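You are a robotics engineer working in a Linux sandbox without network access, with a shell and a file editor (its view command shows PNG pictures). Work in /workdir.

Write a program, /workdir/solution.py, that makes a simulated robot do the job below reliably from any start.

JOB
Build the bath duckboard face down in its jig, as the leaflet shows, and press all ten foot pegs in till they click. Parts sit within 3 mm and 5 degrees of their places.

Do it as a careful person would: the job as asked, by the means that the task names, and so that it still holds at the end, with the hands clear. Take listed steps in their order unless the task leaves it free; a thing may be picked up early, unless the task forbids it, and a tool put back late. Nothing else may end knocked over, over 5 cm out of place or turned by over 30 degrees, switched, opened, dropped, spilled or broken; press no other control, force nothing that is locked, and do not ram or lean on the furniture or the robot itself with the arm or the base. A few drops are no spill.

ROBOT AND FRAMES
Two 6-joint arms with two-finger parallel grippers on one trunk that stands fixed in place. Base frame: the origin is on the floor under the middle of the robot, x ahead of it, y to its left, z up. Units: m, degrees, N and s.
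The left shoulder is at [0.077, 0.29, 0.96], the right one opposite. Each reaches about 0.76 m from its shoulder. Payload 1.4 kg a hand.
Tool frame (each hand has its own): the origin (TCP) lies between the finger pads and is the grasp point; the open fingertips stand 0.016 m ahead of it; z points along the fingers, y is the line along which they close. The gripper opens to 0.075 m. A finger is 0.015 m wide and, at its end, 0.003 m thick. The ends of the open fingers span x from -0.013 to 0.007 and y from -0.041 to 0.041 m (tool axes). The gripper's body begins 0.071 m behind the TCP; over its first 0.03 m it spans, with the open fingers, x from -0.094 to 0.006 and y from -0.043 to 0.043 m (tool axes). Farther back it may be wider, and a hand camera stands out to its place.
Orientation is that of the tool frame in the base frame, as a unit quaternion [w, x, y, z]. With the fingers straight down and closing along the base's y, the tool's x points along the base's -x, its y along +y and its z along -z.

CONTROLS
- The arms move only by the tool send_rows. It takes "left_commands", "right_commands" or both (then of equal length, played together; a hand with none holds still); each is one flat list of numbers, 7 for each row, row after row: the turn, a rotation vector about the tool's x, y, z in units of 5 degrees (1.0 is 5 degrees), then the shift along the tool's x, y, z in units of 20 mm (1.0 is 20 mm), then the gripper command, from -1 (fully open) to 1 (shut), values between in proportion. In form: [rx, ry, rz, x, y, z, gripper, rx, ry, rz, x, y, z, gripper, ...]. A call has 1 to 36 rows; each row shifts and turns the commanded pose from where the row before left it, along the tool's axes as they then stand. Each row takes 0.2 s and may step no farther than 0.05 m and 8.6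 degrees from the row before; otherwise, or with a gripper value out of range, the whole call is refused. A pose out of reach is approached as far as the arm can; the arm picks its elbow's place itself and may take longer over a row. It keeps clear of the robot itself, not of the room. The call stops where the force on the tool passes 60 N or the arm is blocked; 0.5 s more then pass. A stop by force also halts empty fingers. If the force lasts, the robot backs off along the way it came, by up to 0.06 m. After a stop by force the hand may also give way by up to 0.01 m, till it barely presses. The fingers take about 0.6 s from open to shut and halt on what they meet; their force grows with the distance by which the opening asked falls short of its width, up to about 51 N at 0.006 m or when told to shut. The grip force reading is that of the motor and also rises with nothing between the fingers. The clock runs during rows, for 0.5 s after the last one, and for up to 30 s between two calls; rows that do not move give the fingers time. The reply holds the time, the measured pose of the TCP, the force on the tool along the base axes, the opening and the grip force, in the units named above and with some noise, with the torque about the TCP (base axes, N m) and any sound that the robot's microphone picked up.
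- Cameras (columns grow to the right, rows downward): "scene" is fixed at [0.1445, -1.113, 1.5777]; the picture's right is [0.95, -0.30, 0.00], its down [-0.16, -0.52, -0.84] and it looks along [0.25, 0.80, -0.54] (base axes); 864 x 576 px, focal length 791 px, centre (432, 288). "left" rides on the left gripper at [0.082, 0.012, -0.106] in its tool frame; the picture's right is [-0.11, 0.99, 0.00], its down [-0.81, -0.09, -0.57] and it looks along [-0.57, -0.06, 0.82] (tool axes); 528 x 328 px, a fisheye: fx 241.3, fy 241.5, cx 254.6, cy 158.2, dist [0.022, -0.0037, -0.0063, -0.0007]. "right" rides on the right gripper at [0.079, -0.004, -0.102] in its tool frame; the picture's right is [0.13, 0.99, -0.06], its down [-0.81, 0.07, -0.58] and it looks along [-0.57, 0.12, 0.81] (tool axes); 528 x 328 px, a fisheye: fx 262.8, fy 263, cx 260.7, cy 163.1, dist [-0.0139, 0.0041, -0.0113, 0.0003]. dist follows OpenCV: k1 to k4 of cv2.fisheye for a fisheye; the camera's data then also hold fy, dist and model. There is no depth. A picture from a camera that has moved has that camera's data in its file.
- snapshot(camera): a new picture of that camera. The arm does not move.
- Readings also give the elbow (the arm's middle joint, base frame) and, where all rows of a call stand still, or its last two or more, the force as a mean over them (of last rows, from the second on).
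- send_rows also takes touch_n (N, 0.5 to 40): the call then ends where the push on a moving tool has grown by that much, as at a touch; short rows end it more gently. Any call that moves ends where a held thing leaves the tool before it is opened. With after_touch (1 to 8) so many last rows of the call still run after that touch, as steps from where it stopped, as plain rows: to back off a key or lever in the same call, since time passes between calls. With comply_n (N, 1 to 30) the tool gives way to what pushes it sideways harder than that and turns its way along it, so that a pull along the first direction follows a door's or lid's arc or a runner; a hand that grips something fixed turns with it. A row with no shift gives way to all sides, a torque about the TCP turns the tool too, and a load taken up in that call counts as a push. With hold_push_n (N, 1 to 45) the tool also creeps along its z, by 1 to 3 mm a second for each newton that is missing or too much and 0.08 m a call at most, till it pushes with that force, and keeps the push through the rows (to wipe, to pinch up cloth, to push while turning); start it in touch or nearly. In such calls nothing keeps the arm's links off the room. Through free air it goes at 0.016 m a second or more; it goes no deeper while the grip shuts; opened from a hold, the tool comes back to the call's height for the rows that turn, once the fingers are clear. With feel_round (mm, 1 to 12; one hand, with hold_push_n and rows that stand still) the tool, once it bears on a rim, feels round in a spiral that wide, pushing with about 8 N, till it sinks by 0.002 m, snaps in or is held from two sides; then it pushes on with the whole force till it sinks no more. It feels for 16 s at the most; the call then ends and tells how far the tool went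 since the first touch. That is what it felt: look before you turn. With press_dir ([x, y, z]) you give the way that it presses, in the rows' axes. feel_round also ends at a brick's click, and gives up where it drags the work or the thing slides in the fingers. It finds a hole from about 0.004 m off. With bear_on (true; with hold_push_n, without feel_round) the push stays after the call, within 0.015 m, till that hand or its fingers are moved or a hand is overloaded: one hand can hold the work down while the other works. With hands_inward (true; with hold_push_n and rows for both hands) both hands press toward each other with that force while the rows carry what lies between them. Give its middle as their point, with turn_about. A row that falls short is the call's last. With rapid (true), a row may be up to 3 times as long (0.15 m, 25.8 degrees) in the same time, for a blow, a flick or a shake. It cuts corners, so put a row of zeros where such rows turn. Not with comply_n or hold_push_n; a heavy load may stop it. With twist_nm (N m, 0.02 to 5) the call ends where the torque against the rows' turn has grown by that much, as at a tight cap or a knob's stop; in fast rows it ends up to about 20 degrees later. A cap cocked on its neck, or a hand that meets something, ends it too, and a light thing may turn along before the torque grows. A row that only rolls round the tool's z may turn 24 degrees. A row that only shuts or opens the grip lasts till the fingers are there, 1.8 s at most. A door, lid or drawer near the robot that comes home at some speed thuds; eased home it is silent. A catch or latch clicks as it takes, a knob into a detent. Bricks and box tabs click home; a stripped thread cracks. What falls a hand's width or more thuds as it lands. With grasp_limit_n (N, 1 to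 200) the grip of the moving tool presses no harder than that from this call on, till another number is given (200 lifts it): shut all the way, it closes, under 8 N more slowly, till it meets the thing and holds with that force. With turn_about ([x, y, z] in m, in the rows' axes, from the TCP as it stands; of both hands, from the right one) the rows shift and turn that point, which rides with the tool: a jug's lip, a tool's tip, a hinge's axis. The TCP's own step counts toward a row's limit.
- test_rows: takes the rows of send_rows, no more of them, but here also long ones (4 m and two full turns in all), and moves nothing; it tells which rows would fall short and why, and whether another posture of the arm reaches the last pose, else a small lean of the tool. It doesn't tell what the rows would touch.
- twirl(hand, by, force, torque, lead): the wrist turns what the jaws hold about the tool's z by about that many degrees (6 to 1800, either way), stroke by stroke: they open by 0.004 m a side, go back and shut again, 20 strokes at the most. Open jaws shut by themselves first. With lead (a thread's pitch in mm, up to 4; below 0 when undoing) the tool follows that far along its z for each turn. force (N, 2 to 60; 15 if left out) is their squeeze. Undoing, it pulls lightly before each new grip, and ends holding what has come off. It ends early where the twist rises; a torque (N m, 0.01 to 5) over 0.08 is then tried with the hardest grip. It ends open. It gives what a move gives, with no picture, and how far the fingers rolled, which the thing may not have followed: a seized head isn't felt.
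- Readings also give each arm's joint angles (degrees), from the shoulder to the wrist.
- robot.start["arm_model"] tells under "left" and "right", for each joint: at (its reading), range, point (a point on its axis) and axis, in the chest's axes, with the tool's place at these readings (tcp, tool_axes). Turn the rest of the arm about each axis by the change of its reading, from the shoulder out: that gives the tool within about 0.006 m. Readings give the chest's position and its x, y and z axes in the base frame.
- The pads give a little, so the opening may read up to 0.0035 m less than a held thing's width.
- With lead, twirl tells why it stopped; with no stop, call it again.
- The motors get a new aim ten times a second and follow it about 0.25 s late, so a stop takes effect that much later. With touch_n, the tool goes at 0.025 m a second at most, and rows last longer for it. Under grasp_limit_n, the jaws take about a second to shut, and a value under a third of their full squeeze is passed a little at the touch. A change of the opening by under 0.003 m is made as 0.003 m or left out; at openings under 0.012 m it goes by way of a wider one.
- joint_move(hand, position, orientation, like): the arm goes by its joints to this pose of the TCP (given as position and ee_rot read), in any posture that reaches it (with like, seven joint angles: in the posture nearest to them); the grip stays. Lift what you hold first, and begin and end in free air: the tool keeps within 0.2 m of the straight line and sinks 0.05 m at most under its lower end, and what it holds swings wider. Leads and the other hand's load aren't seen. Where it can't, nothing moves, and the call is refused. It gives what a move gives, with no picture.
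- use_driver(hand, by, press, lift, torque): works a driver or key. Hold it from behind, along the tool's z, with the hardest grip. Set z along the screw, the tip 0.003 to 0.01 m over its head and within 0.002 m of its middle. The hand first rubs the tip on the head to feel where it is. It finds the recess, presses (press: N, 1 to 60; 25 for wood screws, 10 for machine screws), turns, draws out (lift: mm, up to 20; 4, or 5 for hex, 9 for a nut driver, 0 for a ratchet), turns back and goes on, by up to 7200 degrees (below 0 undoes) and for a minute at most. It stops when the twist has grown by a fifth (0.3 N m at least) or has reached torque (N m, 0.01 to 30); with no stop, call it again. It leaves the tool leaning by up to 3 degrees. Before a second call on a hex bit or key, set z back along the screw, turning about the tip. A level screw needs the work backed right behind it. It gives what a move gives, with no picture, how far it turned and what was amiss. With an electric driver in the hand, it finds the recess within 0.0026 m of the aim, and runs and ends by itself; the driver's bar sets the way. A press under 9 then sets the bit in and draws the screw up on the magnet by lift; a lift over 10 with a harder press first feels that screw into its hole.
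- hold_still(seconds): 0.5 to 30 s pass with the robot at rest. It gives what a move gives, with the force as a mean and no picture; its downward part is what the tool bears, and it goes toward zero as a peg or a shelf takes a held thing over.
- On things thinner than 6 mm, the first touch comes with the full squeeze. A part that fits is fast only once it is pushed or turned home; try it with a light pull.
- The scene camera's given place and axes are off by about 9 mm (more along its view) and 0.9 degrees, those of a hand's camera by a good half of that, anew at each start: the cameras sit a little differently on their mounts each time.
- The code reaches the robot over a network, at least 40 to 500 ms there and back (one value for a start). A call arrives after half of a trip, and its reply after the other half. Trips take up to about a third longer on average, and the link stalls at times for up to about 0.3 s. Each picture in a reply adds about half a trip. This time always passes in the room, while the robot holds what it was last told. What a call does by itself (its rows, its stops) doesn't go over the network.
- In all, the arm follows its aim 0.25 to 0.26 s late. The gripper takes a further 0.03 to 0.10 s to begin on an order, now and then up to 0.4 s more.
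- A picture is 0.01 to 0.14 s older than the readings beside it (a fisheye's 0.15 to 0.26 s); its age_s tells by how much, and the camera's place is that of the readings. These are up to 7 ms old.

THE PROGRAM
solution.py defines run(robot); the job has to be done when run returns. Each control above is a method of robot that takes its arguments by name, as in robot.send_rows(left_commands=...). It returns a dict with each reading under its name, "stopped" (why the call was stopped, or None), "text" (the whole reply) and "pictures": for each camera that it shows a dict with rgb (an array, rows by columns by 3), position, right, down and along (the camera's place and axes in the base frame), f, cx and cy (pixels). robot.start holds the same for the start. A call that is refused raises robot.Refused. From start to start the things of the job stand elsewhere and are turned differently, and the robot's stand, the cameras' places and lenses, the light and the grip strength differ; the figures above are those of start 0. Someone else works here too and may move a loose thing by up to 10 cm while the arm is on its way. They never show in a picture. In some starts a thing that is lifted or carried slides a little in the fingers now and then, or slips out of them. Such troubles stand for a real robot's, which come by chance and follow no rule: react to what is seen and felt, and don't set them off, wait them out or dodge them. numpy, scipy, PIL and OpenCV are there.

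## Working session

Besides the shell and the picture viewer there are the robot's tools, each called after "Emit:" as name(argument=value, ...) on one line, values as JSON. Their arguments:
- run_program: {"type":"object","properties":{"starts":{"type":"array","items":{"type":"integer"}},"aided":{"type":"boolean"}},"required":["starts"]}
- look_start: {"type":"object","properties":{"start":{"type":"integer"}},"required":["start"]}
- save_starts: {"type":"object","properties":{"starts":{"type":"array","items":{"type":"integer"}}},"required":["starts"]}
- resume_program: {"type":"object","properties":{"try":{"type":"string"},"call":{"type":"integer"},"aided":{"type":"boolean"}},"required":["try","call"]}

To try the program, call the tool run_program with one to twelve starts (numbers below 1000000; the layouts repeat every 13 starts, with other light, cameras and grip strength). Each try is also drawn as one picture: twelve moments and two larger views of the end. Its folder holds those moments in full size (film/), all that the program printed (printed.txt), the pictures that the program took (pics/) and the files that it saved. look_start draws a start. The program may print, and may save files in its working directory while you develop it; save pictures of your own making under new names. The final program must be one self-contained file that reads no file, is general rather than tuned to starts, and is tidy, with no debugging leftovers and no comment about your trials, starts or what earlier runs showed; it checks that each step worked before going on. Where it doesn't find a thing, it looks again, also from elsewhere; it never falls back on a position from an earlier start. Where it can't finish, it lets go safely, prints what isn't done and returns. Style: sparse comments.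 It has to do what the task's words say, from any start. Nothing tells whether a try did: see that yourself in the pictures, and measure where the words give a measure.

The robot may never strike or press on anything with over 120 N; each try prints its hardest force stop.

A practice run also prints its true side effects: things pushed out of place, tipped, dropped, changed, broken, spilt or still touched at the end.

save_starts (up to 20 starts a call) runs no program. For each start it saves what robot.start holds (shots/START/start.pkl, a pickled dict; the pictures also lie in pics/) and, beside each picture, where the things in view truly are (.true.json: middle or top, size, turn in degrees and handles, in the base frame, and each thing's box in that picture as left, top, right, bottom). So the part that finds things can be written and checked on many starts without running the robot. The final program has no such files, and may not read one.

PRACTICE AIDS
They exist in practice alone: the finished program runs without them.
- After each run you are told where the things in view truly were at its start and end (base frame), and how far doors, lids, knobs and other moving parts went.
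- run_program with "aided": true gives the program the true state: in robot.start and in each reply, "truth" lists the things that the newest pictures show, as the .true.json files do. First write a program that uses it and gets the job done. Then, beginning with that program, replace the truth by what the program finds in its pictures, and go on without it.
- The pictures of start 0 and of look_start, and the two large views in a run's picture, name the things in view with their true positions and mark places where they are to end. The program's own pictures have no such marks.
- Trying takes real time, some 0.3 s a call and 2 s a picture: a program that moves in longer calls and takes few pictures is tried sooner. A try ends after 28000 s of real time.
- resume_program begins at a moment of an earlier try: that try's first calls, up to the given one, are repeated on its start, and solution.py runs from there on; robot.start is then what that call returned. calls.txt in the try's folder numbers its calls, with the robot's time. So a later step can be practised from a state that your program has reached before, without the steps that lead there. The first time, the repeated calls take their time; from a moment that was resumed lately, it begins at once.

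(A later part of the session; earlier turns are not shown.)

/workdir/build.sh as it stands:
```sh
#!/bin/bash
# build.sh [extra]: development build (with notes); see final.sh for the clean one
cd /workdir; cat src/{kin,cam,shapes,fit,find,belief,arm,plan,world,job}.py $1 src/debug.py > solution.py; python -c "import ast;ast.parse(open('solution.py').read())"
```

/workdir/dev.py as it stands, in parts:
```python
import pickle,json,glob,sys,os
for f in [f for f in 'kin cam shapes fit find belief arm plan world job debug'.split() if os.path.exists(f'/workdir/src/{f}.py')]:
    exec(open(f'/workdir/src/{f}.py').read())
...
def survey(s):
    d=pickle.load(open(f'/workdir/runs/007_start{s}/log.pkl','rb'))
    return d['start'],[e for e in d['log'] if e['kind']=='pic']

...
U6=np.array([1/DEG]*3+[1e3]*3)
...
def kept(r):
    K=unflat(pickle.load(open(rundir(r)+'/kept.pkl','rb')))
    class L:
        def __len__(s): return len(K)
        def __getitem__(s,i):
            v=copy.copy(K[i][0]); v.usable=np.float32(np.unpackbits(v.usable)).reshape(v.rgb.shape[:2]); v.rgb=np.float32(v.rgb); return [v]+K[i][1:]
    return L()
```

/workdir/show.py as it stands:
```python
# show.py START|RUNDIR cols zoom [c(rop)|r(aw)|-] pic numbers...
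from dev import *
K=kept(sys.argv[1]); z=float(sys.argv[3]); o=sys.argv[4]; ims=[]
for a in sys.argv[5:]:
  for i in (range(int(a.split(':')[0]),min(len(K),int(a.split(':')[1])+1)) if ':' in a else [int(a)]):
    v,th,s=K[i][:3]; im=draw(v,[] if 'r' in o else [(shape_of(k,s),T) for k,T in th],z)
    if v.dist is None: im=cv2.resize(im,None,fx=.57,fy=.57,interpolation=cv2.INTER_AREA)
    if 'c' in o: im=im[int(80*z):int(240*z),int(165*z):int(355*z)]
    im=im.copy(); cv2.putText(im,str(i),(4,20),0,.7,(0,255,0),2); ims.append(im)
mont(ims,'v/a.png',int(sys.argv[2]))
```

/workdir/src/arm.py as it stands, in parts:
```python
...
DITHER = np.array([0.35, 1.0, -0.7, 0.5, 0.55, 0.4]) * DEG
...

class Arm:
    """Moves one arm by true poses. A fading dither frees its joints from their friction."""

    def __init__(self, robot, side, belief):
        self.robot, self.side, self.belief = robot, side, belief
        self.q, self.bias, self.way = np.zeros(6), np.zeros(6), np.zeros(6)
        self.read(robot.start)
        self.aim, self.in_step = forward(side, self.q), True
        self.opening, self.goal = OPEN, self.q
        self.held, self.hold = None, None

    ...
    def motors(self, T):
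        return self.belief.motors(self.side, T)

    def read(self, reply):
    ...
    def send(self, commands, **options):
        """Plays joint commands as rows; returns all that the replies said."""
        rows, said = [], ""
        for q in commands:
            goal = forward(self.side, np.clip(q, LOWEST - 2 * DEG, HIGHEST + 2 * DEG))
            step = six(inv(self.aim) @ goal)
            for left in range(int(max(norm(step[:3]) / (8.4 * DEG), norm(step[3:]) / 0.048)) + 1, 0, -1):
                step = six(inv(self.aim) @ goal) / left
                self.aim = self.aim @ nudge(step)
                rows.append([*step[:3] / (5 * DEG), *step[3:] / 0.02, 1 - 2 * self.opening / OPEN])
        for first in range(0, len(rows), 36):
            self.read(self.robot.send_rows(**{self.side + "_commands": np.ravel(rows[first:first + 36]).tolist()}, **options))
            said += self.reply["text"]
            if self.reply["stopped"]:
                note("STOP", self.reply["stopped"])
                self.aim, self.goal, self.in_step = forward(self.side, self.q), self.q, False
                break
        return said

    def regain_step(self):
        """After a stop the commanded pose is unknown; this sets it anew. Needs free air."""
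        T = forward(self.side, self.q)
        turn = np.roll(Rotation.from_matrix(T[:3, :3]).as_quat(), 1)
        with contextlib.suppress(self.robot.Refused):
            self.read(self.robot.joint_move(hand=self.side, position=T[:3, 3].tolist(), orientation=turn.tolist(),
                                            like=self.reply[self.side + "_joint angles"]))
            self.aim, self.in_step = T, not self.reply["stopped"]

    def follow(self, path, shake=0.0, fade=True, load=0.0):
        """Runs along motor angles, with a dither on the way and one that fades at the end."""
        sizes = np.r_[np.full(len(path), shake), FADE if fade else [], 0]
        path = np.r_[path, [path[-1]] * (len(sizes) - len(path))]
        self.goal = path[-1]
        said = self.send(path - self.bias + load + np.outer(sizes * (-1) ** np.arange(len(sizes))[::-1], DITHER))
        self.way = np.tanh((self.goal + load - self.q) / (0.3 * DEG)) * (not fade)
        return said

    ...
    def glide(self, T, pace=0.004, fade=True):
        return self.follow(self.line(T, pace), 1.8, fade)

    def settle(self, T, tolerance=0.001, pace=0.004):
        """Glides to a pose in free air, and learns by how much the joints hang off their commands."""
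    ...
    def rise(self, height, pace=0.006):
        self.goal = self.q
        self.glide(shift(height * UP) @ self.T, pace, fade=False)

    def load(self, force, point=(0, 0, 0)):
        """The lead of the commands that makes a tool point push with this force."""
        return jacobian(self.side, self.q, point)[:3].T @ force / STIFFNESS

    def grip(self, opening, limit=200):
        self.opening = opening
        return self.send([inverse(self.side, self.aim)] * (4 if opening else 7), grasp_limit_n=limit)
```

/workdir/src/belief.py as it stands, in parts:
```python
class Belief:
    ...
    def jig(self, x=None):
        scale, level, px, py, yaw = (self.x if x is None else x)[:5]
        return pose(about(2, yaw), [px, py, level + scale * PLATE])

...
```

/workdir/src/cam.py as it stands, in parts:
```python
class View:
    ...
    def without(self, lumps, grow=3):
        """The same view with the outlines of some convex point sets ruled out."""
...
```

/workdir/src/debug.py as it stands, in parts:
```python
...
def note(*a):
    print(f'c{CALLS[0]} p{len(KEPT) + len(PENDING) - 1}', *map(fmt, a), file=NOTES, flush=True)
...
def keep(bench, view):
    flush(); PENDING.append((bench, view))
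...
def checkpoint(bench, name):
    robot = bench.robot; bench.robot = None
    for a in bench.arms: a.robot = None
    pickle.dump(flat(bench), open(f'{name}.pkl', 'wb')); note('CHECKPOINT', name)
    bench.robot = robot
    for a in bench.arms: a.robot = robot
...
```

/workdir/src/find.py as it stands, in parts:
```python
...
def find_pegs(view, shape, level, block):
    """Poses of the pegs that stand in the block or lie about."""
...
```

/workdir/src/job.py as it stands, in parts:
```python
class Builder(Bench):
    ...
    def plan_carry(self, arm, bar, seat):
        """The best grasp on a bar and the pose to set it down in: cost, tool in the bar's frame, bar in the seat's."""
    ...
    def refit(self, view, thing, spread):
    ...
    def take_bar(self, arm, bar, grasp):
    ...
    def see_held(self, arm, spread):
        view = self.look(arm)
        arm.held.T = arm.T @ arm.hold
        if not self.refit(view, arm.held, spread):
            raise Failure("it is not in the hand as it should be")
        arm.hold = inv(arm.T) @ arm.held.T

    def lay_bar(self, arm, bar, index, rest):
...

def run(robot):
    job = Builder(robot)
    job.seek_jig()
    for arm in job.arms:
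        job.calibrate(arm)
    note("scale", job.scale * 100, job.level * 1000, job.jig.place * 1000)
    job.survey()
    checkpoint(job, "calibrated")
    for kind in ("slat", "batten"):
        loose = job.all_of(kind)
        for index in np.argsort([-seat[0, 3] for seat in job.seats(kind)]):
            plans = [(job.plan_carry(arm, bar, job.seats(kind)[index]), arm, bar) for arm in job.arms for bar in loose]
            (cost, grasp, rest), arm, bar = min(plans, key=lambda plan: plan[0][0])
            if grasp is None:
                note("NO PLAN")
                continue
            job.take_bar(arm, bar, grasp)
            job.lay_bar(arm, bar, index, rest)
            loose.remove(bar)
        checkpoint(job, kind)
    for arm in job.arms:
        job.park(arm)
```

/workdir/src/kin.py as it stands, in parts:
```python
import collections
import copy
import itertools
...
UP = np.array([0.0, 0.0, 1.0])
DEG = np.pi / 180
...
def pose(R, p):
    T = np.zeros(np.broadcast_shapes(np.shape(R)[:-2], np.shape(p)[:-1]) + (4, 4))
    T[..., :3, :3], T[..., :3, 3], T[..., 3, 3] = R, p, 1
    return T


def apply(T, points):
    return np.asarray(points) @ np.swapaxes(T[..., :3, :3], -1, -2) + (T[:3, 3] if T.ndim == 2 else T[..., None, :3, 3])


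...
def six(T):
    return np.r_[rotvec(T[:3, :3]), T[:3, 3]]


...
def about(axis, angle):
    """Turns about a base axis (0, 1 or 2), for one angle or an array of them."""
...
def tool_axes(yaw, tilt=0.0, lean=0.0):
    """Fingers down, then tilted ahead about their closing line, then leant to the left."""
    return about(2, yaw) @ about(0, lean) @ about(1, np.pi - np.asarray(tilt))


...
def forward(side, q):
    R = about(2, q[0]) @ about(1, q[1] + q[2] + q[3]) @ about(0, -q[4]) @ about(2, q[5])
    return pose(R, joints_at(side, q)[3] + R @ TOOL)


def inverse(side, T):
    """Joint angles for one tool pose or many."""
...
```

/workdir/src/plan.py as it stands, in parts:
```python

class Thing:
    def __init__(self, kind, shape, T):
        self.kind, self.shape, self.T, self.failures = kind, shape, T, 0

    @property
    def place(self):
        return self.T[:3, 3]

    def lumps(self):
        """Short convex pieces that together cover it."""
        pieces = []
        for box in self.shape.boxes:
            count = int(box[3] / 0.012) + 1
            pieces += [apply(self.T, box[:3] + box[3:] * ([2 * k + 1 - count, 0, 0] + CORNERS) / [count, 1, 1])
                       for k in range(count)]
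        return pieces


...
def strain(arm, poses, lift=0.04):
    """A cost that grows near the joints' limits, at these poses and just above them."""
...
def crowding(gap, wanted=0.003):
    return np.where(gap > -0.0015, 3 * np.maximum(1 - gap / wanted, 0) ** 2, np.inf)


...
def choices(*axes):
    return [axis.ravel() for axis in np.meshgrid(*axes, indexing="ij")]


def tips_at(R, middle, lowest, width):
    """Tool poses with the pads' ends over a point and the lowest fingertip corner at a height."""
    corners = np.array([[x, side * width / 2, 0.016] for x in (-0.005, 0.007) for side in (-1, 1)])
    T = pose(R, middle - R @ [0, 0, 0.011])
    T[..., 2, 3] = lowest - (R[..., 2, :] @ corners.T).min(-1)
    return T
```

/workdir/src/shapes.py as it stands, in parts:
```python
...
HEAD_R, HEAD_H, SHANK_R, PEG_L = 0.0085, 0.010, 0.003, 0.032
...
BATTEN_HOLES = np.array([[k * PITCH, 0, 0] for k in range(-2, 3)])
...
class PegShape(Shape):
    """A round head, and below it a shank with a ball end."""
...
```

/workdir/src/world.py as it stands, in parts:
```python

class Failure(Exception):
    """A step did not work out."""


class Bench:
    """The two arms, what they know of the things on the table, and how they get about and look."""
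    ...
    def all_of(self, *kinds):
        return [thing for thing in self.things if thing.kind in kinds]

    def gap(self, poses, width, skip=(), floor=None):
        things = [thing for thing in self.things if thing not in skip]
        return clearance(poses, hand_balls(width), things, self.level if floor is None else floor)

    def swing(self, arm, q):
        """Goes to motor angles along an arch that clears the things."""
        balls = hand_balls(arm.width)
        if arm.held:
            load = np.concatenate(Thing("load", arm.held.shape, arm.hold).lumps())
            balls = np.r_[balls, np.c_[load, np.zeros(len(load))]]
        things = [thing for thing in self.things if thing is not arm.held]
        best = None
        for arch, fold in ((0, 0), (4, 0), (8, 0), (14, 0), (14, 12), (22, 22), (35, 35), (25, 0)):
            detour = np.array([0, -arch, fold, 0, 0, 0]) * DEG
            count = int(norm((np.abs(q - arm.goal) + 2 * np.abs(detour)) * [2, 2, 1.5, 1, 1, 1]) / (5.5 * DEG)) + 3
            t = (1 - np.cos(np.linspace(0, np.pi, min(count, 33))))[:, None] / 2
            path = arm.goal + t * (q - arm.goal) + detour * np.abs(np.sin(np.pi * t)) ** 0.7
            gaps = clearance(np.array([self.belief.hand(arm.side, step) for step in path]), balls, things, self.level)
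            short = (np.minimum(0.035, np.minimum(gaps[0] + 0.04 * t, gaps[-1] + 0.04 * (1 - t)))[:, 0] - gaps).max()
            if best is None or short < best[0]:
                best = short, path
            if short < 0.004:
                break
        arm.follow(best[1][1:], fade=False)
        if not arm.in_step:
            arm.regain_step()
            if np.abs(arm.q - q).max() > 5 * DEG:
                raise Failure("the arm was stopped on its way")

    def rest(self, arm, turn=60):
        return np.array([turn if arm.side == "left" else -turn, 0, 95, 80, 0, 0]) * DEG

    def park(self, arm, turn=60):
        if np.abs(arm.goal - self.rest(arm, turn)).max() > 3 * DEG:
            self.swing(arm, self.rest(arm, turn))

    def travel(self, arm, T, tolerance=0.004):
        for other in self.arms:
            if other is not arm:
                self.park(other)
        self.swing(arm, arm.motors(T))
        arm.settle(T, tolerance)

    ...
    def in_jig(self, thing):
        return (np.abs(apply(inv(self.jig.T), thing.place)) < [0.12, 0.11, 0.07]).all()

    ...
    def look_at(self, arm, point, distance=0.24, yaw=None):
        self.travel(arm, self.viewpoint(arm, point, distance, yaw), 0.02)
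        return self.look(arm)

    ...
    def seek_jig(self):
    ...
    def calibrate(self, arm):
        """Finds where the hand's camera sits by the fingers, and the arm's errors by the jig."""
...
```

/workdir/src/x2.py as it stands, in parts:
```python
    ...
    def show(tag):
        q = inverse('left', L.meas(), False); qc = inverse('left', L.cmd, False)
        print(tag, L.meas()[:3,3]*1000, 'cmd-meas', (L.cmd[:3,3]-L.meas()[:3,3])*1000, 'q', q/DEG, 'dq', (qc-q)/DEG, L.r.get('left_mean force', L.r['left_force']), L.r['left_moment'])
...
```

```bash
cd /workdir && head -90 $(ls -d runs/*_start6 | tail -1)/notes.txt
```

```text
c4 p0   jig scene 1.00 376 [0.58 0.10 -0.02 1.5 11.9 -54.5] 2.33
c16 p1 mount left [-0.32 -0.47 0.02 -3.9 -4.2 -0.42] [0.94 0.89 0.88 0.89]
c16 p1   jig left 0.94 284 [0.07 -2.5 0.03 8.8 -11.8 3.2] 2.72
c16 p2   jig left 0.99 226 [0.20 -0.24 -0.03 -0.19 -1.3 -0.31] 0.82
c16 p3   jig left 0.89 218 [0.07 -0.11 0.02 0.14 0.72 -0.80] 2.29
c16 p4   jig left 0.99 249 [0.02 -0.10 0.00 0.27 -1.4 -0.84] 2.10
c32 p5 mount right [-0.06 0.11 -0.04 5.0 3.0 -1.6] [0.88 0.91 0.89 0.86]
c32 p5   jig right 1.00 232 [0.37 5.5 -4.9 -5.5 -2.3 12.4] 6.07
c32 p6   jig right 0.99 232 [-0.11 0.68 0.35 -3.1 -2.9 -3.0] 7.06
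c32 p7   jig right 0.98 215 [0.06 -0.02 -0.00 -0.63 -2.0 -0.57] 26.21
c32 p8   jig right 0.99 213 [-0.19 0.16 0.05 -0.79 -0.65 -0.22] 17.49
c32 p9 scale 93.41 735.12 [506.8 116.7 744.5]
c35 p9   jig scene 1.00 376 [-0.00 0.04 0.01 -0.04 -0.39 0.92] 1.04
c35 p10 block 1.00 58 [492.9 -201.0 762.7] 2.70
c35 p10 found batten [525.4 -94.8 749.7] 5.50 1.00
c35 p10 found batten [513.9 -53.8 749.3] -178.09 1.00
c35 p10 found slat [510.7 339.5 749.5] -1.78 1.00
c35 p10 found slat [482.1 403.5 749.2] -179.42 1.00
c35 p10 found slat [488.7 280.6 749.6] 0.65 1.00
c35 p10 found slat [491.0 451.2 749.6] 179.94 1.00
c35 p10 found slat [483.8 504.1 749.4] 2.57 1.00
c35 p10 CHECKPOINT calibrated
c35 p10 plan left 1.20 tilt 30.00 along -0.01 roll 0.00
c35 p10 plan left 1.20 tilt 30.00 along 0.01 roll 0.00
c35 p10 plan left 1.12 tilt -10.00 along -0.00 roll 0.00
c35 p10 plan left 1.20 tilt 30.00 along 0.01 roll 0.00
c35 p10 plan left 1.20 tilt 30.00 along -0.01 roll 0.00
c38 p10   jig left 0.81 209 [-0.14 0.37 -0.02 -2.5 -2.3 -2.0] 3.86
c38 p11   refit slat 0.99 76 [-0.53 0.06 0.04 -1.2 1.1 -0.21]
c40 p11   jig left 0.80 169 [0.13 0.03 -0.01 0.10 -0.12 0.43] 0.88
c40 p12   refit slat 0.93 66 [-0.14 -0.02 0.03 -0.03 -0.24 0.34]
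c41 p12 at grasp [-0.22 -0.40 0.08 -1.6 -0.16 -2.6] open 45.89
c42 p12 closed 29.20 29.89 51.10
c46 p12   jig left 0.91 128 [0.17 -0.28 0.06 2.4 1.0 0.86] 2.67
c46 p13   refit slat 0.84 43 [-0.04 -0.02 -0.05 -0.31 0.12 -0.14]
c48 p13   jig left 0.90 118 [-0.04 0.03 -0.00 -0.27 0.02 0.61] 0.97
c48 p14   refit slat 0.88 45 [-0.00 -0.07 -0.01 0.02 -0.00 -0.03]
c48 p14 hover [0.03 -0.28 0.04 0.70 0.41 -0.55]
c53 p14   jig left 0.89 108 [-0.03 -0.12 -0.14 1.6 -0.51 -0.17] 2.72
c53 p15   refit slat 0.86 44 [0.00 -0.26 0.00 -0.05 -0.03 0.11]
c53 p15 hover [-0.28 -0.38 -0.03 0.00 -1.4 1.6]
c56 p15   jig left 0.89 112 [-0.05 0.02 0.01 -0.46 -0.14 0.05] 0.43
c56 p16   refit slat 0.84 43 [0.00 -0.42 0.12 -0.11 0.02 0.13]
c56 p16 hover [0.27 -0.32 0.21 -0.38 0.64 0.45]
c58 p16   jig left 0.86 102 [-0.02 0.04 0.02 0.06 -0.51 -0.20] 0.27
c58 p17   refit slat 0.84 43 [-0.00 -0.12 -0.02 0.08 0.01 -0.09]
c58 p17 down [-0.19 0.00 -0.06 -1.1 -0.14 -0.01]
c62 p17   jig left 0.92 209 [0.03 -0.11 -0.04 0.64 0.60 -0.31] 1.12
c62 p18   refit slat 0.98 65 [-0.18 0.17 -0.05 0.20 -0.45 -0.15]
c62 p18 LEFT [-0.37 0.17 -0.11 -0.90 -0.57 -0.15]
c62 p18 plan left 0.22 tilt 10.00 along -0.01 roll 0.00
c62 p18 plan left 0.22 tilt 10.00 along 0.01 roll 0.00
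c62 p18 plan left 0.22 tilt 10.00 along 0.01 roll 0.00
c62 p18 plan left 0.22 tilt 10.00 along -0.01 roll 0.00
c65 p18   jig left 0.72 109 [0.20 0.28 -0.03 -0.99 1.3 -0.99] 1.46
c65 p19   refit slat 0.95 72 [0.77 -0.00 -0.05 2.4 -2.5 1.4]
c67 p19   jig left 0.70 95 [0.09 0.09 0.04 -0.00 0.51 0.02] 0.42
c67 p20   refit slat 0.91 71 [0.14 0.08 -0.03 0.38 -0.07 0.04]
c68 p20 at grasp [-0.10 0.04 0.17 -1.6 0.84 -0.28] open 43.89
c69 p20 closed 29.20 29.89 51.20
c73 p20   jig left 0.95 161 [-0.01 -0.21 -0.04 0.50 0.02 -0.98] 1.88
c73 p21   refit slat 0.88 50 [0.08 -0.10 -0.16 0.10 -0.67 0.23]
c77 p21   jig left 0.95 149 [-0.12 -0.00 0.06 -0.74 -0.45 -0.31] 0.95
c77 p22   refit slat 0.88 50 [-0.01 0.12 0.05 -0.16 0.08 -0.25]
c77 p22 hover [-0.15 0.10 -0.07 -0.39 0.48 0.22]
c80 p22   jig left 0.94 146 [-0.04 -0.01 -0.03 -0.26 -0.37 -0.45] 0.80
c80 p23   refit slat 0.88 50 [0.00 0.08 -0.03 -0.10 0.05 -0.11]
c80 p23 hover [-0.00 -0.21 -0.08 0.20 0.30 0.62]
c82 p23   jig left 0.95 147 [-0.02 -0.01 0.05 -0.20 -0.16 0.74] 2.03
c82 p24   refit slat 0.88 50 [0.01 -0.02 -0.02 0.00 0.02 0.01]
c82 p24 hover [0.00 0.04 0.02 -0.11 -0.16 -0.88]
c84 p24   jig left 0.91 139 [0.07 -0.07 -0.15 0.74 -0.14 -0.16] 0.90
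c84 p25   refit slat 0.88 50 [0.01 0.19 0.00 0.01 -0.02 0.10]
c84 p25 down [-0.14 0.18 0.02 0.65 -0.44 0.10]
c88 p25   jig left 0.91 166 [0.07 -0.07 0.18 -1.0 1.3 -0.04] 2.47
c88 p26   refit slat 0.91 61 [-0.29 0.16 -0.03 -0.37 -0.03 -0.29]
c88 p26 LEFT [-0.43 0.33 -0.01 0.28 -0.48 -0.18]
c88 p26 plan left 0.05 tilt 0.00 along -0.00 roll 0.00
c88 p26 plan left 0.05 tilt 0.00 along -0.00 roll 0.00
c88 p26 plan left 0.05 tilt 0.00 along -0.00 roll 0.00
c91 p26   jig left 0.75 117 [0.05 0.15 0.08 -1.6 0.81 -0.83] 1.44
c91 p27   refit slat 0.99 74 [-0.73 0.13 -0.15 -1.3 2.4 1.1]
c93 p27   jig left 0.73 77 [-0.03 -0.02 -0.04 0.00 -0.52 -0.05] 0.30
c93 p28   refit slat 0.91 68 [-0.15 -0.06 0.01 -0.42 0.02 0.13]
c94 p28 at grasp [0.02 0.47 -0.06 1.0 -0.27 0.42] open 45.89
c95 p28 closed 29.20 29.89 50.60
c99 p28   jig left 0.95 129 [0.08 -0.03 0.02 -0.22 0.41 0.29] 0.25
c99 p29   refit slat 0.85 44 [-0.09 -0.32 0.10 0.50 -0.14 -0.17]
c104 p29   jig left 0.98 127 [-0.10 0.06 -0.04 -0.19 -0.76 -0.18] 0.58
c104 p30   refit slat 0.83 43 [-0.01 0.03 -0.01 0.00 0.03 0.05]
```

```bash
cd /workdir
sed -i 's/^import copy/import contextlib\nimport copy/' src/kin.py; grep -v "  jig\|plan " runs/011_start6/notes.txt | tail -48 | head -26; python show.py 6 4 0.9 - 11 12 14 17 18 35:37
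```

```text
c82 p24 hover [0.00 0.04 0.02 -0.11 -0.16 -0.88]
c84 p25   refit slat 0.88 50 [0.01 0.19 0.00 0.01 -0.02 0.10]
c84 p25 down [-0.14 0.18 0.02 0.65 -0.44 0.10]
c88 p26   refit slat 0.91 61 [-0.29 0.16 -0.03 -0.37 -0.03 -0.29]
c88 p26 LEFT [-0.43 0.33 -0.01 0.28 -0.48 -0.18]
c91 p27   refit slat 0.99 74 [-0.73 0.13 -0.15 -1.3 2.4 1.1]
c93 p28   refit slat 0.91 68 [-0.15 -0.06 0.01 -0.42 0.02 0.13]
c94 p28 at grasp [0.02 0.47 -0.06 1.0 -0.27 0.42] open 45.89
c95 p28 closed 29.20 29.89 50.60
c99 p29   refit slat 0.85 44 [-0.09 -0.32 0.10 0.50 -0.14 -0.17]
c104 p30   refit slat 0.83 43 [-0.01 0.03 -0.01 0.00 0.03 0.05]
c104 p30 hover [0.09 -0.02 -0.07 0.53 0.97 -0.21]
c109 p31   refit slat 0.83 43 [-0.00 -0.02 -0.00 0.01 -0.02 -0.09]
c109 p31 hover [-0.07 0.19 -0.06 -0.15 -1.0 -0.34]
c113 p32   refit slat 0.83 43 [-0.01 -0.10 -0.02 -0.02 -0.03 0.05]
c113 p32 hover [-0.18 -0.09 0.00 0.34 -0.84 0.34]
c115 p33   refit slat 0.84 43 [-0.01 -0.05 -0.06 -0.04 0.04 0.23]
c115 p33 down [0.11 -0.05 0.04 -0.38 0.45 0.53]
c119 p34   refit slat 0.95 63 [0.22 -0.09 0.04 0.09 -0.16 -0.28]
c119 p34 LEFT [0.32 -0.14 0.09 -0.29 0.29 0.25]
c122 p35   refit slat 0.96 72 [0.70 -0.27 -0.00 1.6 -3.7 2.0]
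c125 p36   refit slat 0.91 69 [-0.03 -0.03 -0.02 0.16 0.51 0.14]
c126 p36 at grasp [-0.28 -0.11 -0.07 -1.4 0.98 -2.4] open 45.89
c127 p36 closed 28.80 29.89 51.50
c129 p36 SAID stopped in row 2 (left hand): the held thing left the tool; the commanded pose is now the measured one
c129 p36 STOP stopped in row 2 (left hand): the held thing left the tool; the commanded pose is now the measured one
```

View /workdir/v/a.png

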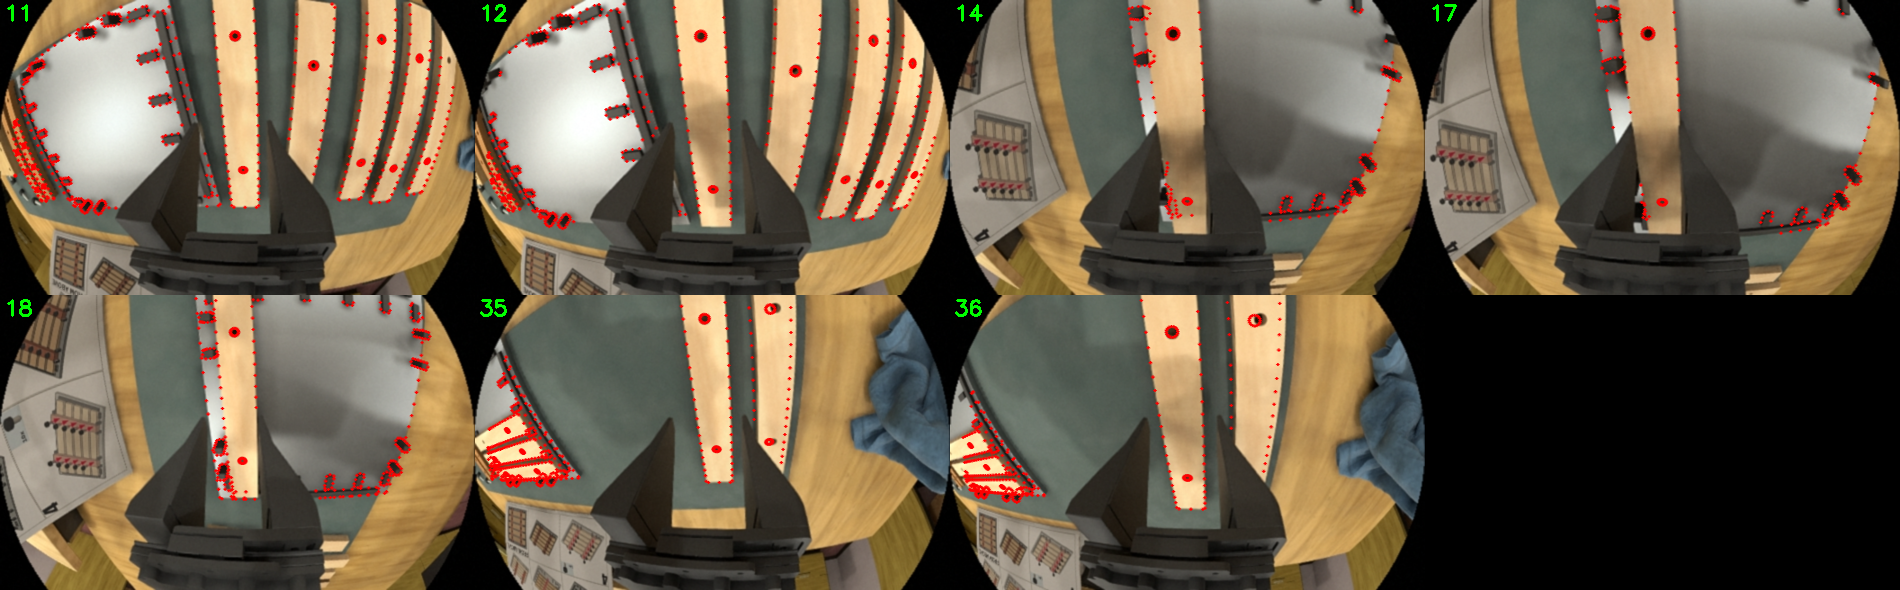

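```bash
cd /workdir && python - <<'E'
s=open('src/arm.py').read()
s=s.replace('''self.aim, self.goal, self.in_step = forward(self.side, self.q), self.q, False
                break
''','''self.aim, self.goal = forward(self.side, self.q), self.q
                raise Failure(self.reply["stopped"])
''')
a=s.index('    def regain_step');b=s.index('    def follow')
s=s[:a]+s[b:]
s=s.replace("self.aim, self.in_step = forward(side, self.q), True","self.aim = forward(side, self.q)")
s=s.replace('''class Arm:''','''class Failure(Exception):
    """A step did not work out."""


class Arm:''')
open('src/arm.py','w').write(s)
s=open('src/world.py').read()
s=s.replace('''class Failure(Exception):
    """A step did not work out."""


''','')
a=s.index('        if not arm.in_step');b=s.index('    def rest')
s=s[:a]+'\n'+s[b:]
open('src/world.py','w').write(s)
s=open('src/plan.py').read()
s=s.replace("R @ [0, 0, 0.011]","R @ PADS").replace("class Thing:","PADS = np.array([0.001, 0, 0.011])\n\n\nclass Thing:")
open('src/plan.py','w').write(s)
s=open('src/job.py').read()
s=s[:s.index('\ndef run(robot)')]+'''    def seated(self, kind):
        """The bar that lies in each seat, or None."""
        def sits(bar, seat):
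            T = inv(seat) @ bar.T
            return norm(T[:2, 3]) < 0.003 and abs(T[2, 3]) < 0.002 and abs(T[1, 0]) < 0.03 and abs(T[2, 0]) < 0.016
        return [next((bar for bar in self.all_of(kind) if sits(bar, seat)), None) for seat in self.seats(kind)]

    def recover(self, arm):
        arm.held = None
        arm.grip(arm.width + 0.006)
        arm.rise(max(0.01, self.level + 0.09 - arm.T[2, 3]))

    def lay_all(self, kind):
        for _ in range(16):
            seated, seats = self.seated(kind), self.seats(kind)
            empty = [k for k, bar in enumerate(seated) if not bar]
            if not empty:
                return
            index = max(empty, key=lambda k: seats[k][0, 3])
            plans = [(self.plan_carry(arm, bar, seats[index]), arm, bar) for arm in self.arms
                     for bar in self.all_of(kind) if bar not in seated]
            (cost, grasp, rest), arm, bar = min(plans, key=lambda plan: plan[0][0])
            try:
                self.take_bar(arm, bar, grasp)
                self.lay_bar(arm, bar, index, rest)
            except Failure as trouble:
                note("FAILED", trouble)
                self.recover(arm)
                self.things.remove(bar)
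                self.survey()
'''
open('src/job.py','w').write(s)
E
cat > src/pegs.py <<'E'


TILTS = np.arange(-30, 51, 5) * DEG


class Pegger(Builder):
    """Brings the pegs to their holes and presses them home."""

    def sockets(self):
        return [(bar, hole * self.scale) for bar in self.seated("batten") for hole in BATTEN_HOLES]

    def note_pegs(self, view):
        shape = PegShape(self.scale)
        for found in find_pegs(view.without(self.jig.lumps()), shape, self.level, self.block.T):
            peg = Thing("peg", shape, found.T)
            if all(norm((peg.place - other.place)[:2]) > 0.012 for other in self.all_of("peg")):
                note("found peg", peg.place * 1000, peg.T[:3, 2], found.support, found.count)
                self.things.append(peg)

    def upright_grasps(self, arm, top, skip=()):
        """For each tilt, the cost and the axes of the best hand that holds an upright peg with its top here."""
        tilt, yaw = choices(TILTS, np.arange(-180, 180, 10) * DEG)
        poses = tips_at(tool_axes(yaw, tilt), top, top[2] - 0.0075, 0)
        q = arm.motors(poses)
        costs = strain(arm, poses) + 0.1 * q[:, 4] ** 2 + 0.05 * q[:, 5] ** 2
        able = np.isfinite(costs)
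        costs[able] += crowding(self.gap(poses[able], 0.03, skip), 0.002)
        best = costs.reshape(len(TILTS), -1).argmin(1) + np.arange(len(TILTS)) * 36
        return costs[best], poses[best, :3, :3]

    def grasped(self, arm, peg):
        local = inv(arm.T) @ peg.T
        angle = np.arctan2(local[0, 2], local[2, 2])
        arm.held, arm.hold = peg, pose(about(1, angle), local[:3, 3] * [1, 0, 1])

    def take_upright(self, arm, peg, R):
        def grasp(height):
            return tips_at(R, apply(peg.T, [0, 0, -0.004]), peg.place[2] - 0.0075 + height, 0)
        arm.opening = 0.033
        self.travel(arm, grasp(0.045))
        if not self.refit(self.look(arm), peg, [2, 2, 0.1, 4, 4, 1]):
            raise Failure("the peg is not where it was")
        arm.settle(grasp(0.014), 0.0015)
        self.refit(self.look(arm), peg, [2, 2, 0.1, 1.5, 1.5, 0.7])
        arm.glide(grasp(0), 0.003)
        self.refit(self.look(arm), peg, [1, 1, 0.1, 1, 1, 0.5])
        note("at grasp", six(inv(grasp(0)) @ arm.T) * U6)
        arm.grip(0)
        note("closed", arm.width * 1000)
        self.grasped(arm, peg)
        arm.rise(0.045, 0.004)

    def insert(self, arm, owner, hole, R):
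        peg, length = arm.held, PEG_L * self.scale

        def over(height):
            return pose(R, apply(owner.T, hole) + height * UP - R @ apply(arm.hold, -length * UP))

        def miss():
            return apply(peg.T, -length * UP) - apply(owner.T, hole)

        def look(spread):
            view = self.see_held(arm, spread)
            self.refit(view, owner, [0.3, 0.2, 0.3, 1, 1, 0.3])

        self.travel(arm, over(0.025))
        look([1.5, 3, 0.1, 1, 0.7, 1])
        for _ in range(3):
            arm.settle(over(0.004))
            look([0.3, 0.5, 0.1, 0.3, 0.3, 0.3])
            note("hover", miss() * 1000, peg.T[:2, 2] / DEG)
            if norm(miss()[:2]) < 0.001:
                break
        arm.glide(over(-0.016), 0.0015)
        look([1, 2, 0.1, 0.5, 0.5, 0.5])
        note("down", miss() * 1000, peg.T[:2, 2] / DEG)
        for force in (5, 10, 20, 30, 40):
            base = arm.q
            arm.send([arm.goal + arm.load(-force * k * UP, PADS) for k in (0.7, 0.85, 1, 1, 1)])
            look([1, 2, 0.1, 0.5, 0.5, 1])
            note("push", force, miss() * 1000, peg.T[:2, 2] / DEG, arm.reply[arm.side + "_force"])
        arm.send([arm.goal + arm.load(-force * k * UP, PADS) for k in (0.7, 0.4, 0.2, 0.05, 0.05)])
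        arm.grip(0.03)
        arm.held = None
        arm.rise(0.04)
E
cat > src/x7.py <<'E'
def run(robot):
    job = Pegger(robot)
    job.seek_jig()
    for arm in job.arms:
        job.calibrate(arm)
    note("scale", job.scale * 100, job.level * 1000, job.jig.place * 1000)
    job.survey()
    checkpoint(job, "calibrated")
    for kind in ("slat", "batten"):
        job.lay_all(kind)
        checkpoint(job, kind)
    arm = job.arms[1]
    job.note_pegs(job.look_at(arm, apply(job.block.T, [-0.03, 0, 0]), 0.26))
    for k in (5, 7, 9):
        owner, hole = job.sockets()[k]
        peg = [p for p in job.all_of("peg") if p.T[2, 2] > .9 and not job.in_jig(p)][0]
        c1, R1 = job.upright_grasps(arm, peg.place, [peg]); c2, R2 = job.upright_grasps(arm, apply(owner.T, hole + HEAD_H * UP))
        best = (c1 + c2 + (TILTS / .6) ** 2).argmin(); note('tilt', TILTS[best] / DEG, c1[best], c2[best])
        job.take_upright(arm, peg, R1[best])
        job.insert(arm, owner, hole, R2[best])
    for arm in job.arms:
        job.park(arm)
E
sed -i 's/world,job}/world,job,pegs}/' build.sh; sed -i 's/world job debug/world job pegs debug/' dev.py
sed -i 's/^        arm.hold = inv(arm.T) @ arm.held.T/&\n        return view/' src/job.py
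./build.sh src/x7.py
cat > n.sh <<'E'
#!/bin/bash
# n.sh START : notes of the latest run of that start
cat $(ls -d /workdir/runs/*_start$1 /workdir/runs/*_start$1_* 2>/dev/null | sort | tail -1)/notes.txt
E
chmod +x n.sh
```

```text
(no output)
```

Emit:
run_program(starts=[6])

```text
start 6: the program ran to its end; ended at 1033 s after 346 calls; force stops 0; side effects: none; picture: runs/012_start6/film.png
truly, at the start (base frame, m): duckboard jig middle [0.512, 0.114, 0.753], turned -84.0 degrees; cypress slat middle [0.495, 0.279, 0.745], turned -180.0 degrees; cypress slat middle [0.517, 0.338, 0.745], turned 178.0 degrees; cypress slat middle [0.489, 0.402, 0.745], turned -180.0 degrees; cypress slat middle [0.498, 0.449, 0.745], turned 180.0 degrees; cypress slat middle [0.491, 0.502, 0.745], turned -178.0 degrees; notched batten middle [0.518, -0.056, 0.747], turned 92.0 degrees; notched batten middle [0.529, -0.097, 0.747], turned -85.0 degrees; foot peg middle [0.431, -0.163, 0.757], turned 97.0 degrees; foot peg middle [0.433, -0.207, 0.757], turned -81.0 degrees; foot peg middle [0.435, -0.251, 0.757], turned -88.0 degrees; foot peg middle [0.474, -0.162, 0.757], turned -51.0 degrees; foot peg middle [0.476, -0.205, 0.757], turned 176.0 degrees; foot peg middle [0.478, -0.249, 0.757], turned -88.0 degrees; foot peg middle [0.652, -0.142, 0.746], turned 171.0 degrees; foot peg middle [0.548, -0.33, 0.739], turned -29.0 degrees
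truly, at the end (base frame, m): duckboard jig middle [0.512, 0.114, 0.753], turned -84.0 degrees; cypress slat middle [0.59, 0.123, 0.754], turned 96.0 degrees; cypress slat middle [0.512, 0.114, 0.754], turned 96.0 degrees; cypress slat middle [0.551, 0.119, 0.754], turned 97.0 degrees; cypress slat middle [0.433, 0.105, 0.754], turned 96.0 degrees; cypress slat middle [0.472, 0.11, 0.754], turned 96.0 degrees; notched batten middle [0.52, 0.041, 0.772], turned 103.0 degrees; notched batten middle [0.545, -0.041, 0.75], turned 107.0 degrees; foot peg middle [0.431, -0.163, 0.757], turned 97.0 degrees; foot peg middle [0.433, -0.207, 0.757], turned -81.0 degrees; foot peg middle [0.435, -0.251, 0.757], turned -88.0 degrees; foot peg middle [0.474, -0.162, 0.757], turned -51.0 degrees; foot peg middle [0.476, -0.206, 0.757], turned 176.0 degrees; foot peg middle [0.478, -0.249, 0.757], turned -88.0 degrees; foot peg middle [0.652, -0.142, 0.746], turned 171.0 degrees; foot peg middle [0.548, -0.33, 0.739], turned -29.0 degrees
Traceback (most recent call last):
  File "solution.py", line 1287, in run
    try: inner(Spy(robot))
         ~~~~~^^^^^^^^^^^^
  File "solution.py", line 1217, in run
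    job.lay_all(kind)
    ~~~~~~~~~~~^^^^^^
  File "solution.py", line 1114, in lay_all
    (cost, grasp, rest), arm, bar = min(plans, key=lambda plan: plan[0][0])
                                    ~~~^^^^^^^^^^^^^^^^^^^^^^^^^^^^^^^^^^^^
ValueError: min() iterable argument is empty
```

```bash
cd /workdir && ./n.sh 6 | grep "LEFT\|FAIL\|STOP\|CHECK\|real"; ./n.sh 6 | sed -n '/CHECKPOINT batten/,$p' | grep -v "  jig\|refit batten"
```

```text
c35 p10 CHECKPOINT calibrated
c65 p18 LEFT [0.48 0.56 0.04 0.03 0.19 -0.11]
c94 p26 LEFT [-0.28 0.43 -0.01 0.44 0.52 -0.76]
c120 p34 LEFT [0.42 -0.15 0.02 -0.04 0.26 -0.15]
c146 p42 LEFT [-0.16 -0.24 0.04 0.06 0.07 -0.21]
c171 p50 LEFT [-0.17 0.19 -0.14 -0.05 -0.57 -0.31]
c171 p50 CHECKPOINT slat
c202 p58 LEFT [0.68 -0.03 0.02 -1.9 -0.32 3.6]
c210 p60 STOP stopped in row 9 (left hand): the held thing left the tool; the commanded pose is now the measured one
c210 p60 FAILED stopped in row 9 (left hand): the held thing left the tool; the commanded pose is now the measured one
c296 p82 LEFT [0.82 -0.04 0.73 2.7 -2.1 16.2]
c300 p83 FAILED it is not where it was
c346 p97 real 1091.61 cpu 26.21
```

```bash
cd /workdir; ./n.sh 6 | sed -n '/CHECKPOINT slat/,$p' | grep -v "  jig" | head -60; python show.py 6 4 0.9 - 52 54 56 57 58 61 81 82
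```

```text
c171 p50 CHECKPOINT slat
c171 p50 plan left 1.75 tilt 35.00 along -0.02 roll 0.00
c171 p50 plan left 0.79 tilt 25.00 along 0.01 roll 0.00
c171 p50 plan right 0.79 tilt 25.00 along -0.01 roll 0.00
c171 p50 plan right 0.79 tilt 25.00 along 0.01 roll 0.00
c174 p51   refit batten 1.00 85 [0.77 -0.12 -0.21 -0.59 -1.3 2.5]
c177 p52   refit batten 0.97 89 [-0.07 0.10 0.03 0.59 -0.06 0.37]
c178 p52 at grasp [0.30 -0.26 -0.27 -2.6 -0.41 -0.71] open 38.51
c179 p52 closed 21.20 22.51 51.20
c183 p53   refit batten 0.97 65 [-0.24 0.05 0.27 0.34 1.1 -0.31]
c186 p54   refit batten 0.99 66 [-0.02 -0.12 -0.01 0.11 0.06 0.00]
c186 p54 hover [-0.17 -0.33 0.22 0.71 -0.35 -1.5]
c191 p55   refit batten 0.93 62 [-0.01 0.32 -0.02 0.16 -0.06 0.17]
c191 p55 hover [-0.02 0.32 -0.26 1.8 1.4 -0.94]
c196 p56   refit batten 0.93 63 [-0.02 0.38 -0.11 0.05 0.03 0.03]
c196 p56 hover [-0.19 0.40 -0.38 0.77 1.2 -0.48]
c198 p57   refit batten 0.94 63 [-0.01 -0.30 -0.02 -0.01 -0.03 0.01]
c198 p57 down [0.15 0.10 -0.11 -2.0 -0.26 3.6]
c202 p58   refit batten 1.00 72 [0.53 -0.12 0.14 0.06 -0.06 0.08]
c202 p58 LEFT [0.68 -0.03 0.02 -1.9 -0.32 3.6]
c202 p58 plan left 3.39 tilt 30.00 along -0.04 roll 0.00
c202 p58 plan left 0.20 tilt 10.00 along 0.01 roll 0.00
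c202 p58 plan right 1.85 tilt 25.00 along -0.01 roll 0.00
c202 p58 plan right 0.97 tilt 25.00 along 0.02 roll 0.00
c205 p59   refit batten 1.00 87 [0.19 0.31 -0.03 -0.50 0.08 -0.34]
c207 p60   refit batten 0.93 86 [-0.07 -0.11 0.03 0.56 0.10 0.18]
c208 p60 at grasp [-0.02 0.39 -0.06 0.16 0.81 1.2] open 36.51
c209 p60 closed 21.60 22.51 51.20
c210 p60 SAID stopped in row 9 (left hand): the held thing left the tool; the commanded pose is now the measured one
c210 p60 STOP stopped in row 9 (left hand): the held thing left the tool; the commanded pose is now the measured one
c210 p60 FAILED stopped in row 9 (left hand): the held thing left the tool; the commanded pose is now the measured one
c214 p61 found slat [826.8 -26.6 752.6] 95.67 0.71
c256 p74 plan left 1.74 tilt 35.00 along -0.02 roll 0.00
c256 p74 plan right 0.79 tilt 25.00 along -0.01 roll 0.00
c261 p75   refit batten 1.00 77 [0.35 0.03 -0.26 1.6 -1.9 1.9]
c265 p76   refit batten 1.00 85 [0.41 0.30 0.08 -1.4 1.9 -1.6]
c266 p76 at grasp [0.24 0.02 0.03 0.74 -1.1 0.32] open 38.51
c267 p76 closed 21.60 22.51 50.60
c274 p77   refit batten 0.93 67 [0.38 -0.02 0.00 -0.69 -1.1 0.22]
c279 p78   refit batten 0.90 66 [0.01 0.42 -0.12 -0.03 -0.04 0.06]
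c279 p78 hover [0.30 -0.19 -0.25 3.1 0.13 2.6]
c284 p79   refit batten 0.93 67 [0.01 2.1 -0.04 0.08 0.03 -0.24]
c284 p79 hover [0.78 -0.09 -0.30 8.3 3.5 9.0]
c289 p80   refit batten 0.92 67 [0.01 1.4 0.03 0.32 0.06 0.24]
c289 p80 hover [0.63 0.19 -0.08 5.2 2.3 4.6]
c291 p81   refit batten 0.89 65 [0.01 1.2 -0.01 -0.13 -0.05 -0.06]
c291 p81 down [0.81 0.32 0.18 4.1 3.8 11.9]
c296 p82   refit batten 0.92 67 [0.01 -0.36 0.55 -1.4 -5.9 4.4]
c296 p82 LEFT [0.82 -0.04 0.73 2.7 -2.1 16.2]
c296 p82 plan left 0.30 tilt 15.00 along -0.00 roll 0.00
c296 p82 plan right 0.79 tilt 25.00 along -0.01 roll 0.00
c300 p83   refit batten 0.32 24 [0.20 -0.02 -3.7 -13.2 2.1 -4.0]
c300 p83 FAILED it is not where it was
c346 p97 Traceback (most recent call last):
  File "solution.py", line 1287, in run
    try: inner(Spy(robot))
         ~~~~~^^^^^^^^^^^^
  File "solution.py", line 1217, in run
    job.lay_all(kind)
    ~~~~~~~~~~~^^^^^^
```

View /workdir/v/a.png

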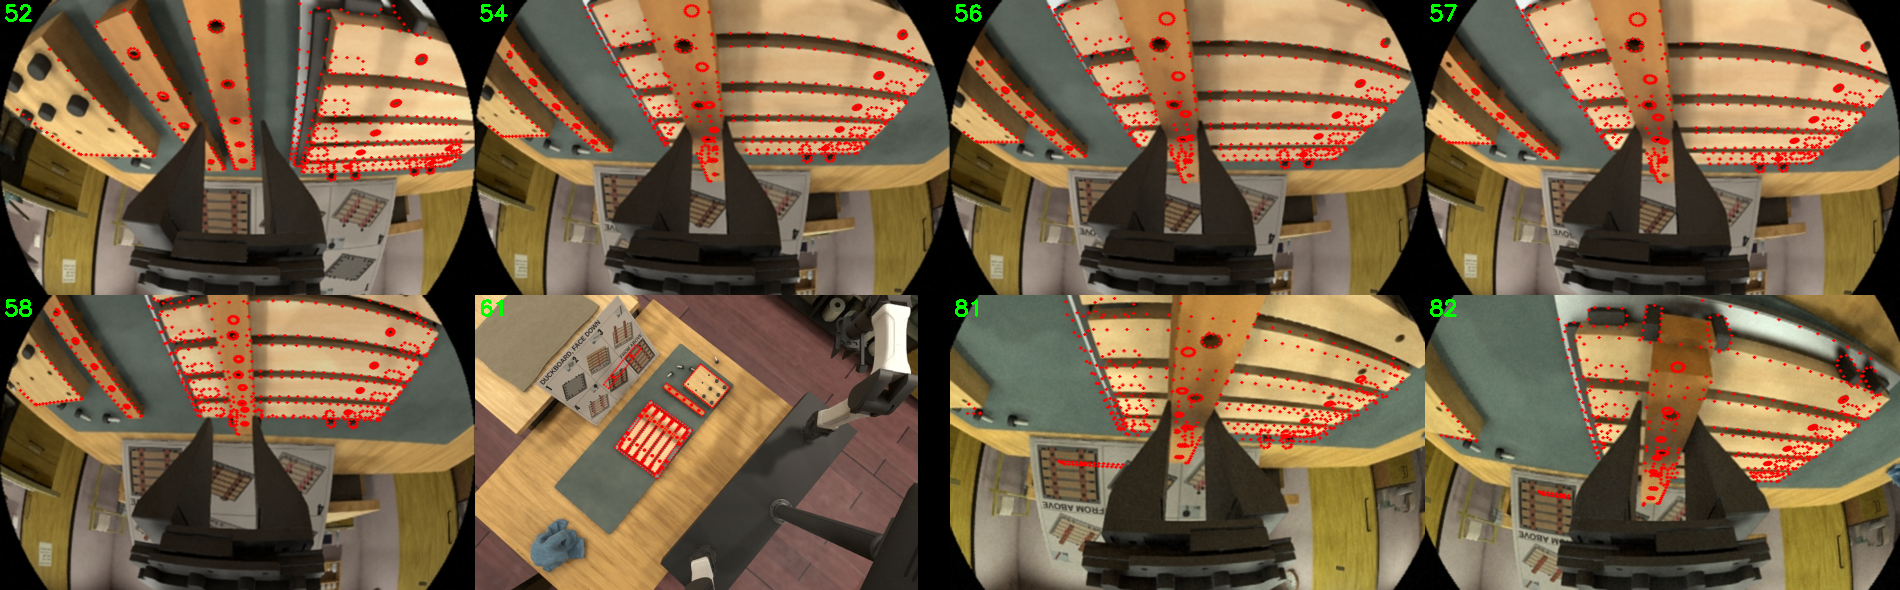

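```bash
cd /workdir
cat > src/x6.py <<'E'
def run(robot):
    job = Pegger(robot); rng = np.random.default_rng(0)
    arm = job.arms[0]
    q0 = inverse('left', pose(tool_axes(0, 20 * DEG), [0.56, 0.25, 0.87]))
    job.swing(arm, q0)
    alt = lambda s: s * (-1.) ** np.arange(len(s))[::-1]
    P = {'A14': np.outer(alt(np.linspace(2.2, .95, 14)), DITHER), 'B8': np.outer(alt(np.linspace(3, 1, 8)), DITHER),
         'C14': np.outer(alt(np.linspace(3.2, .8, 14)), DITHER), 'D12': np.outer(np.repeat(alt(np.linspace(1.9, .7, 6)), 2), DITHER),
         'E10': np.outer(alt(np.linspace(2.6, .9, 10)), DITHER * [1.5, .9, 1.3, 1.4, -1, 1]),
         'F10': np.outer(alt(np.linspace(2.6, .9, 10)), DITHER * [1.5, 1, -1, 1, 1, 1])}
    for name, D in P.items():
        E = []
        for k in range(10):
            goal = q0 + rng.normal(0, .6, 6) * DEG
            arm.send(np.r_[goal + D, [goal]]); E.append(np.r_[(forward('left', arm.q) - forward('left', goal))[:3, 3] * 1e3, (arm.q - goal) / DEG])
        note(name, np.std(E, 0, ddof=1))
E
./build.sh src/x6.py
```

```text
(no output)
```

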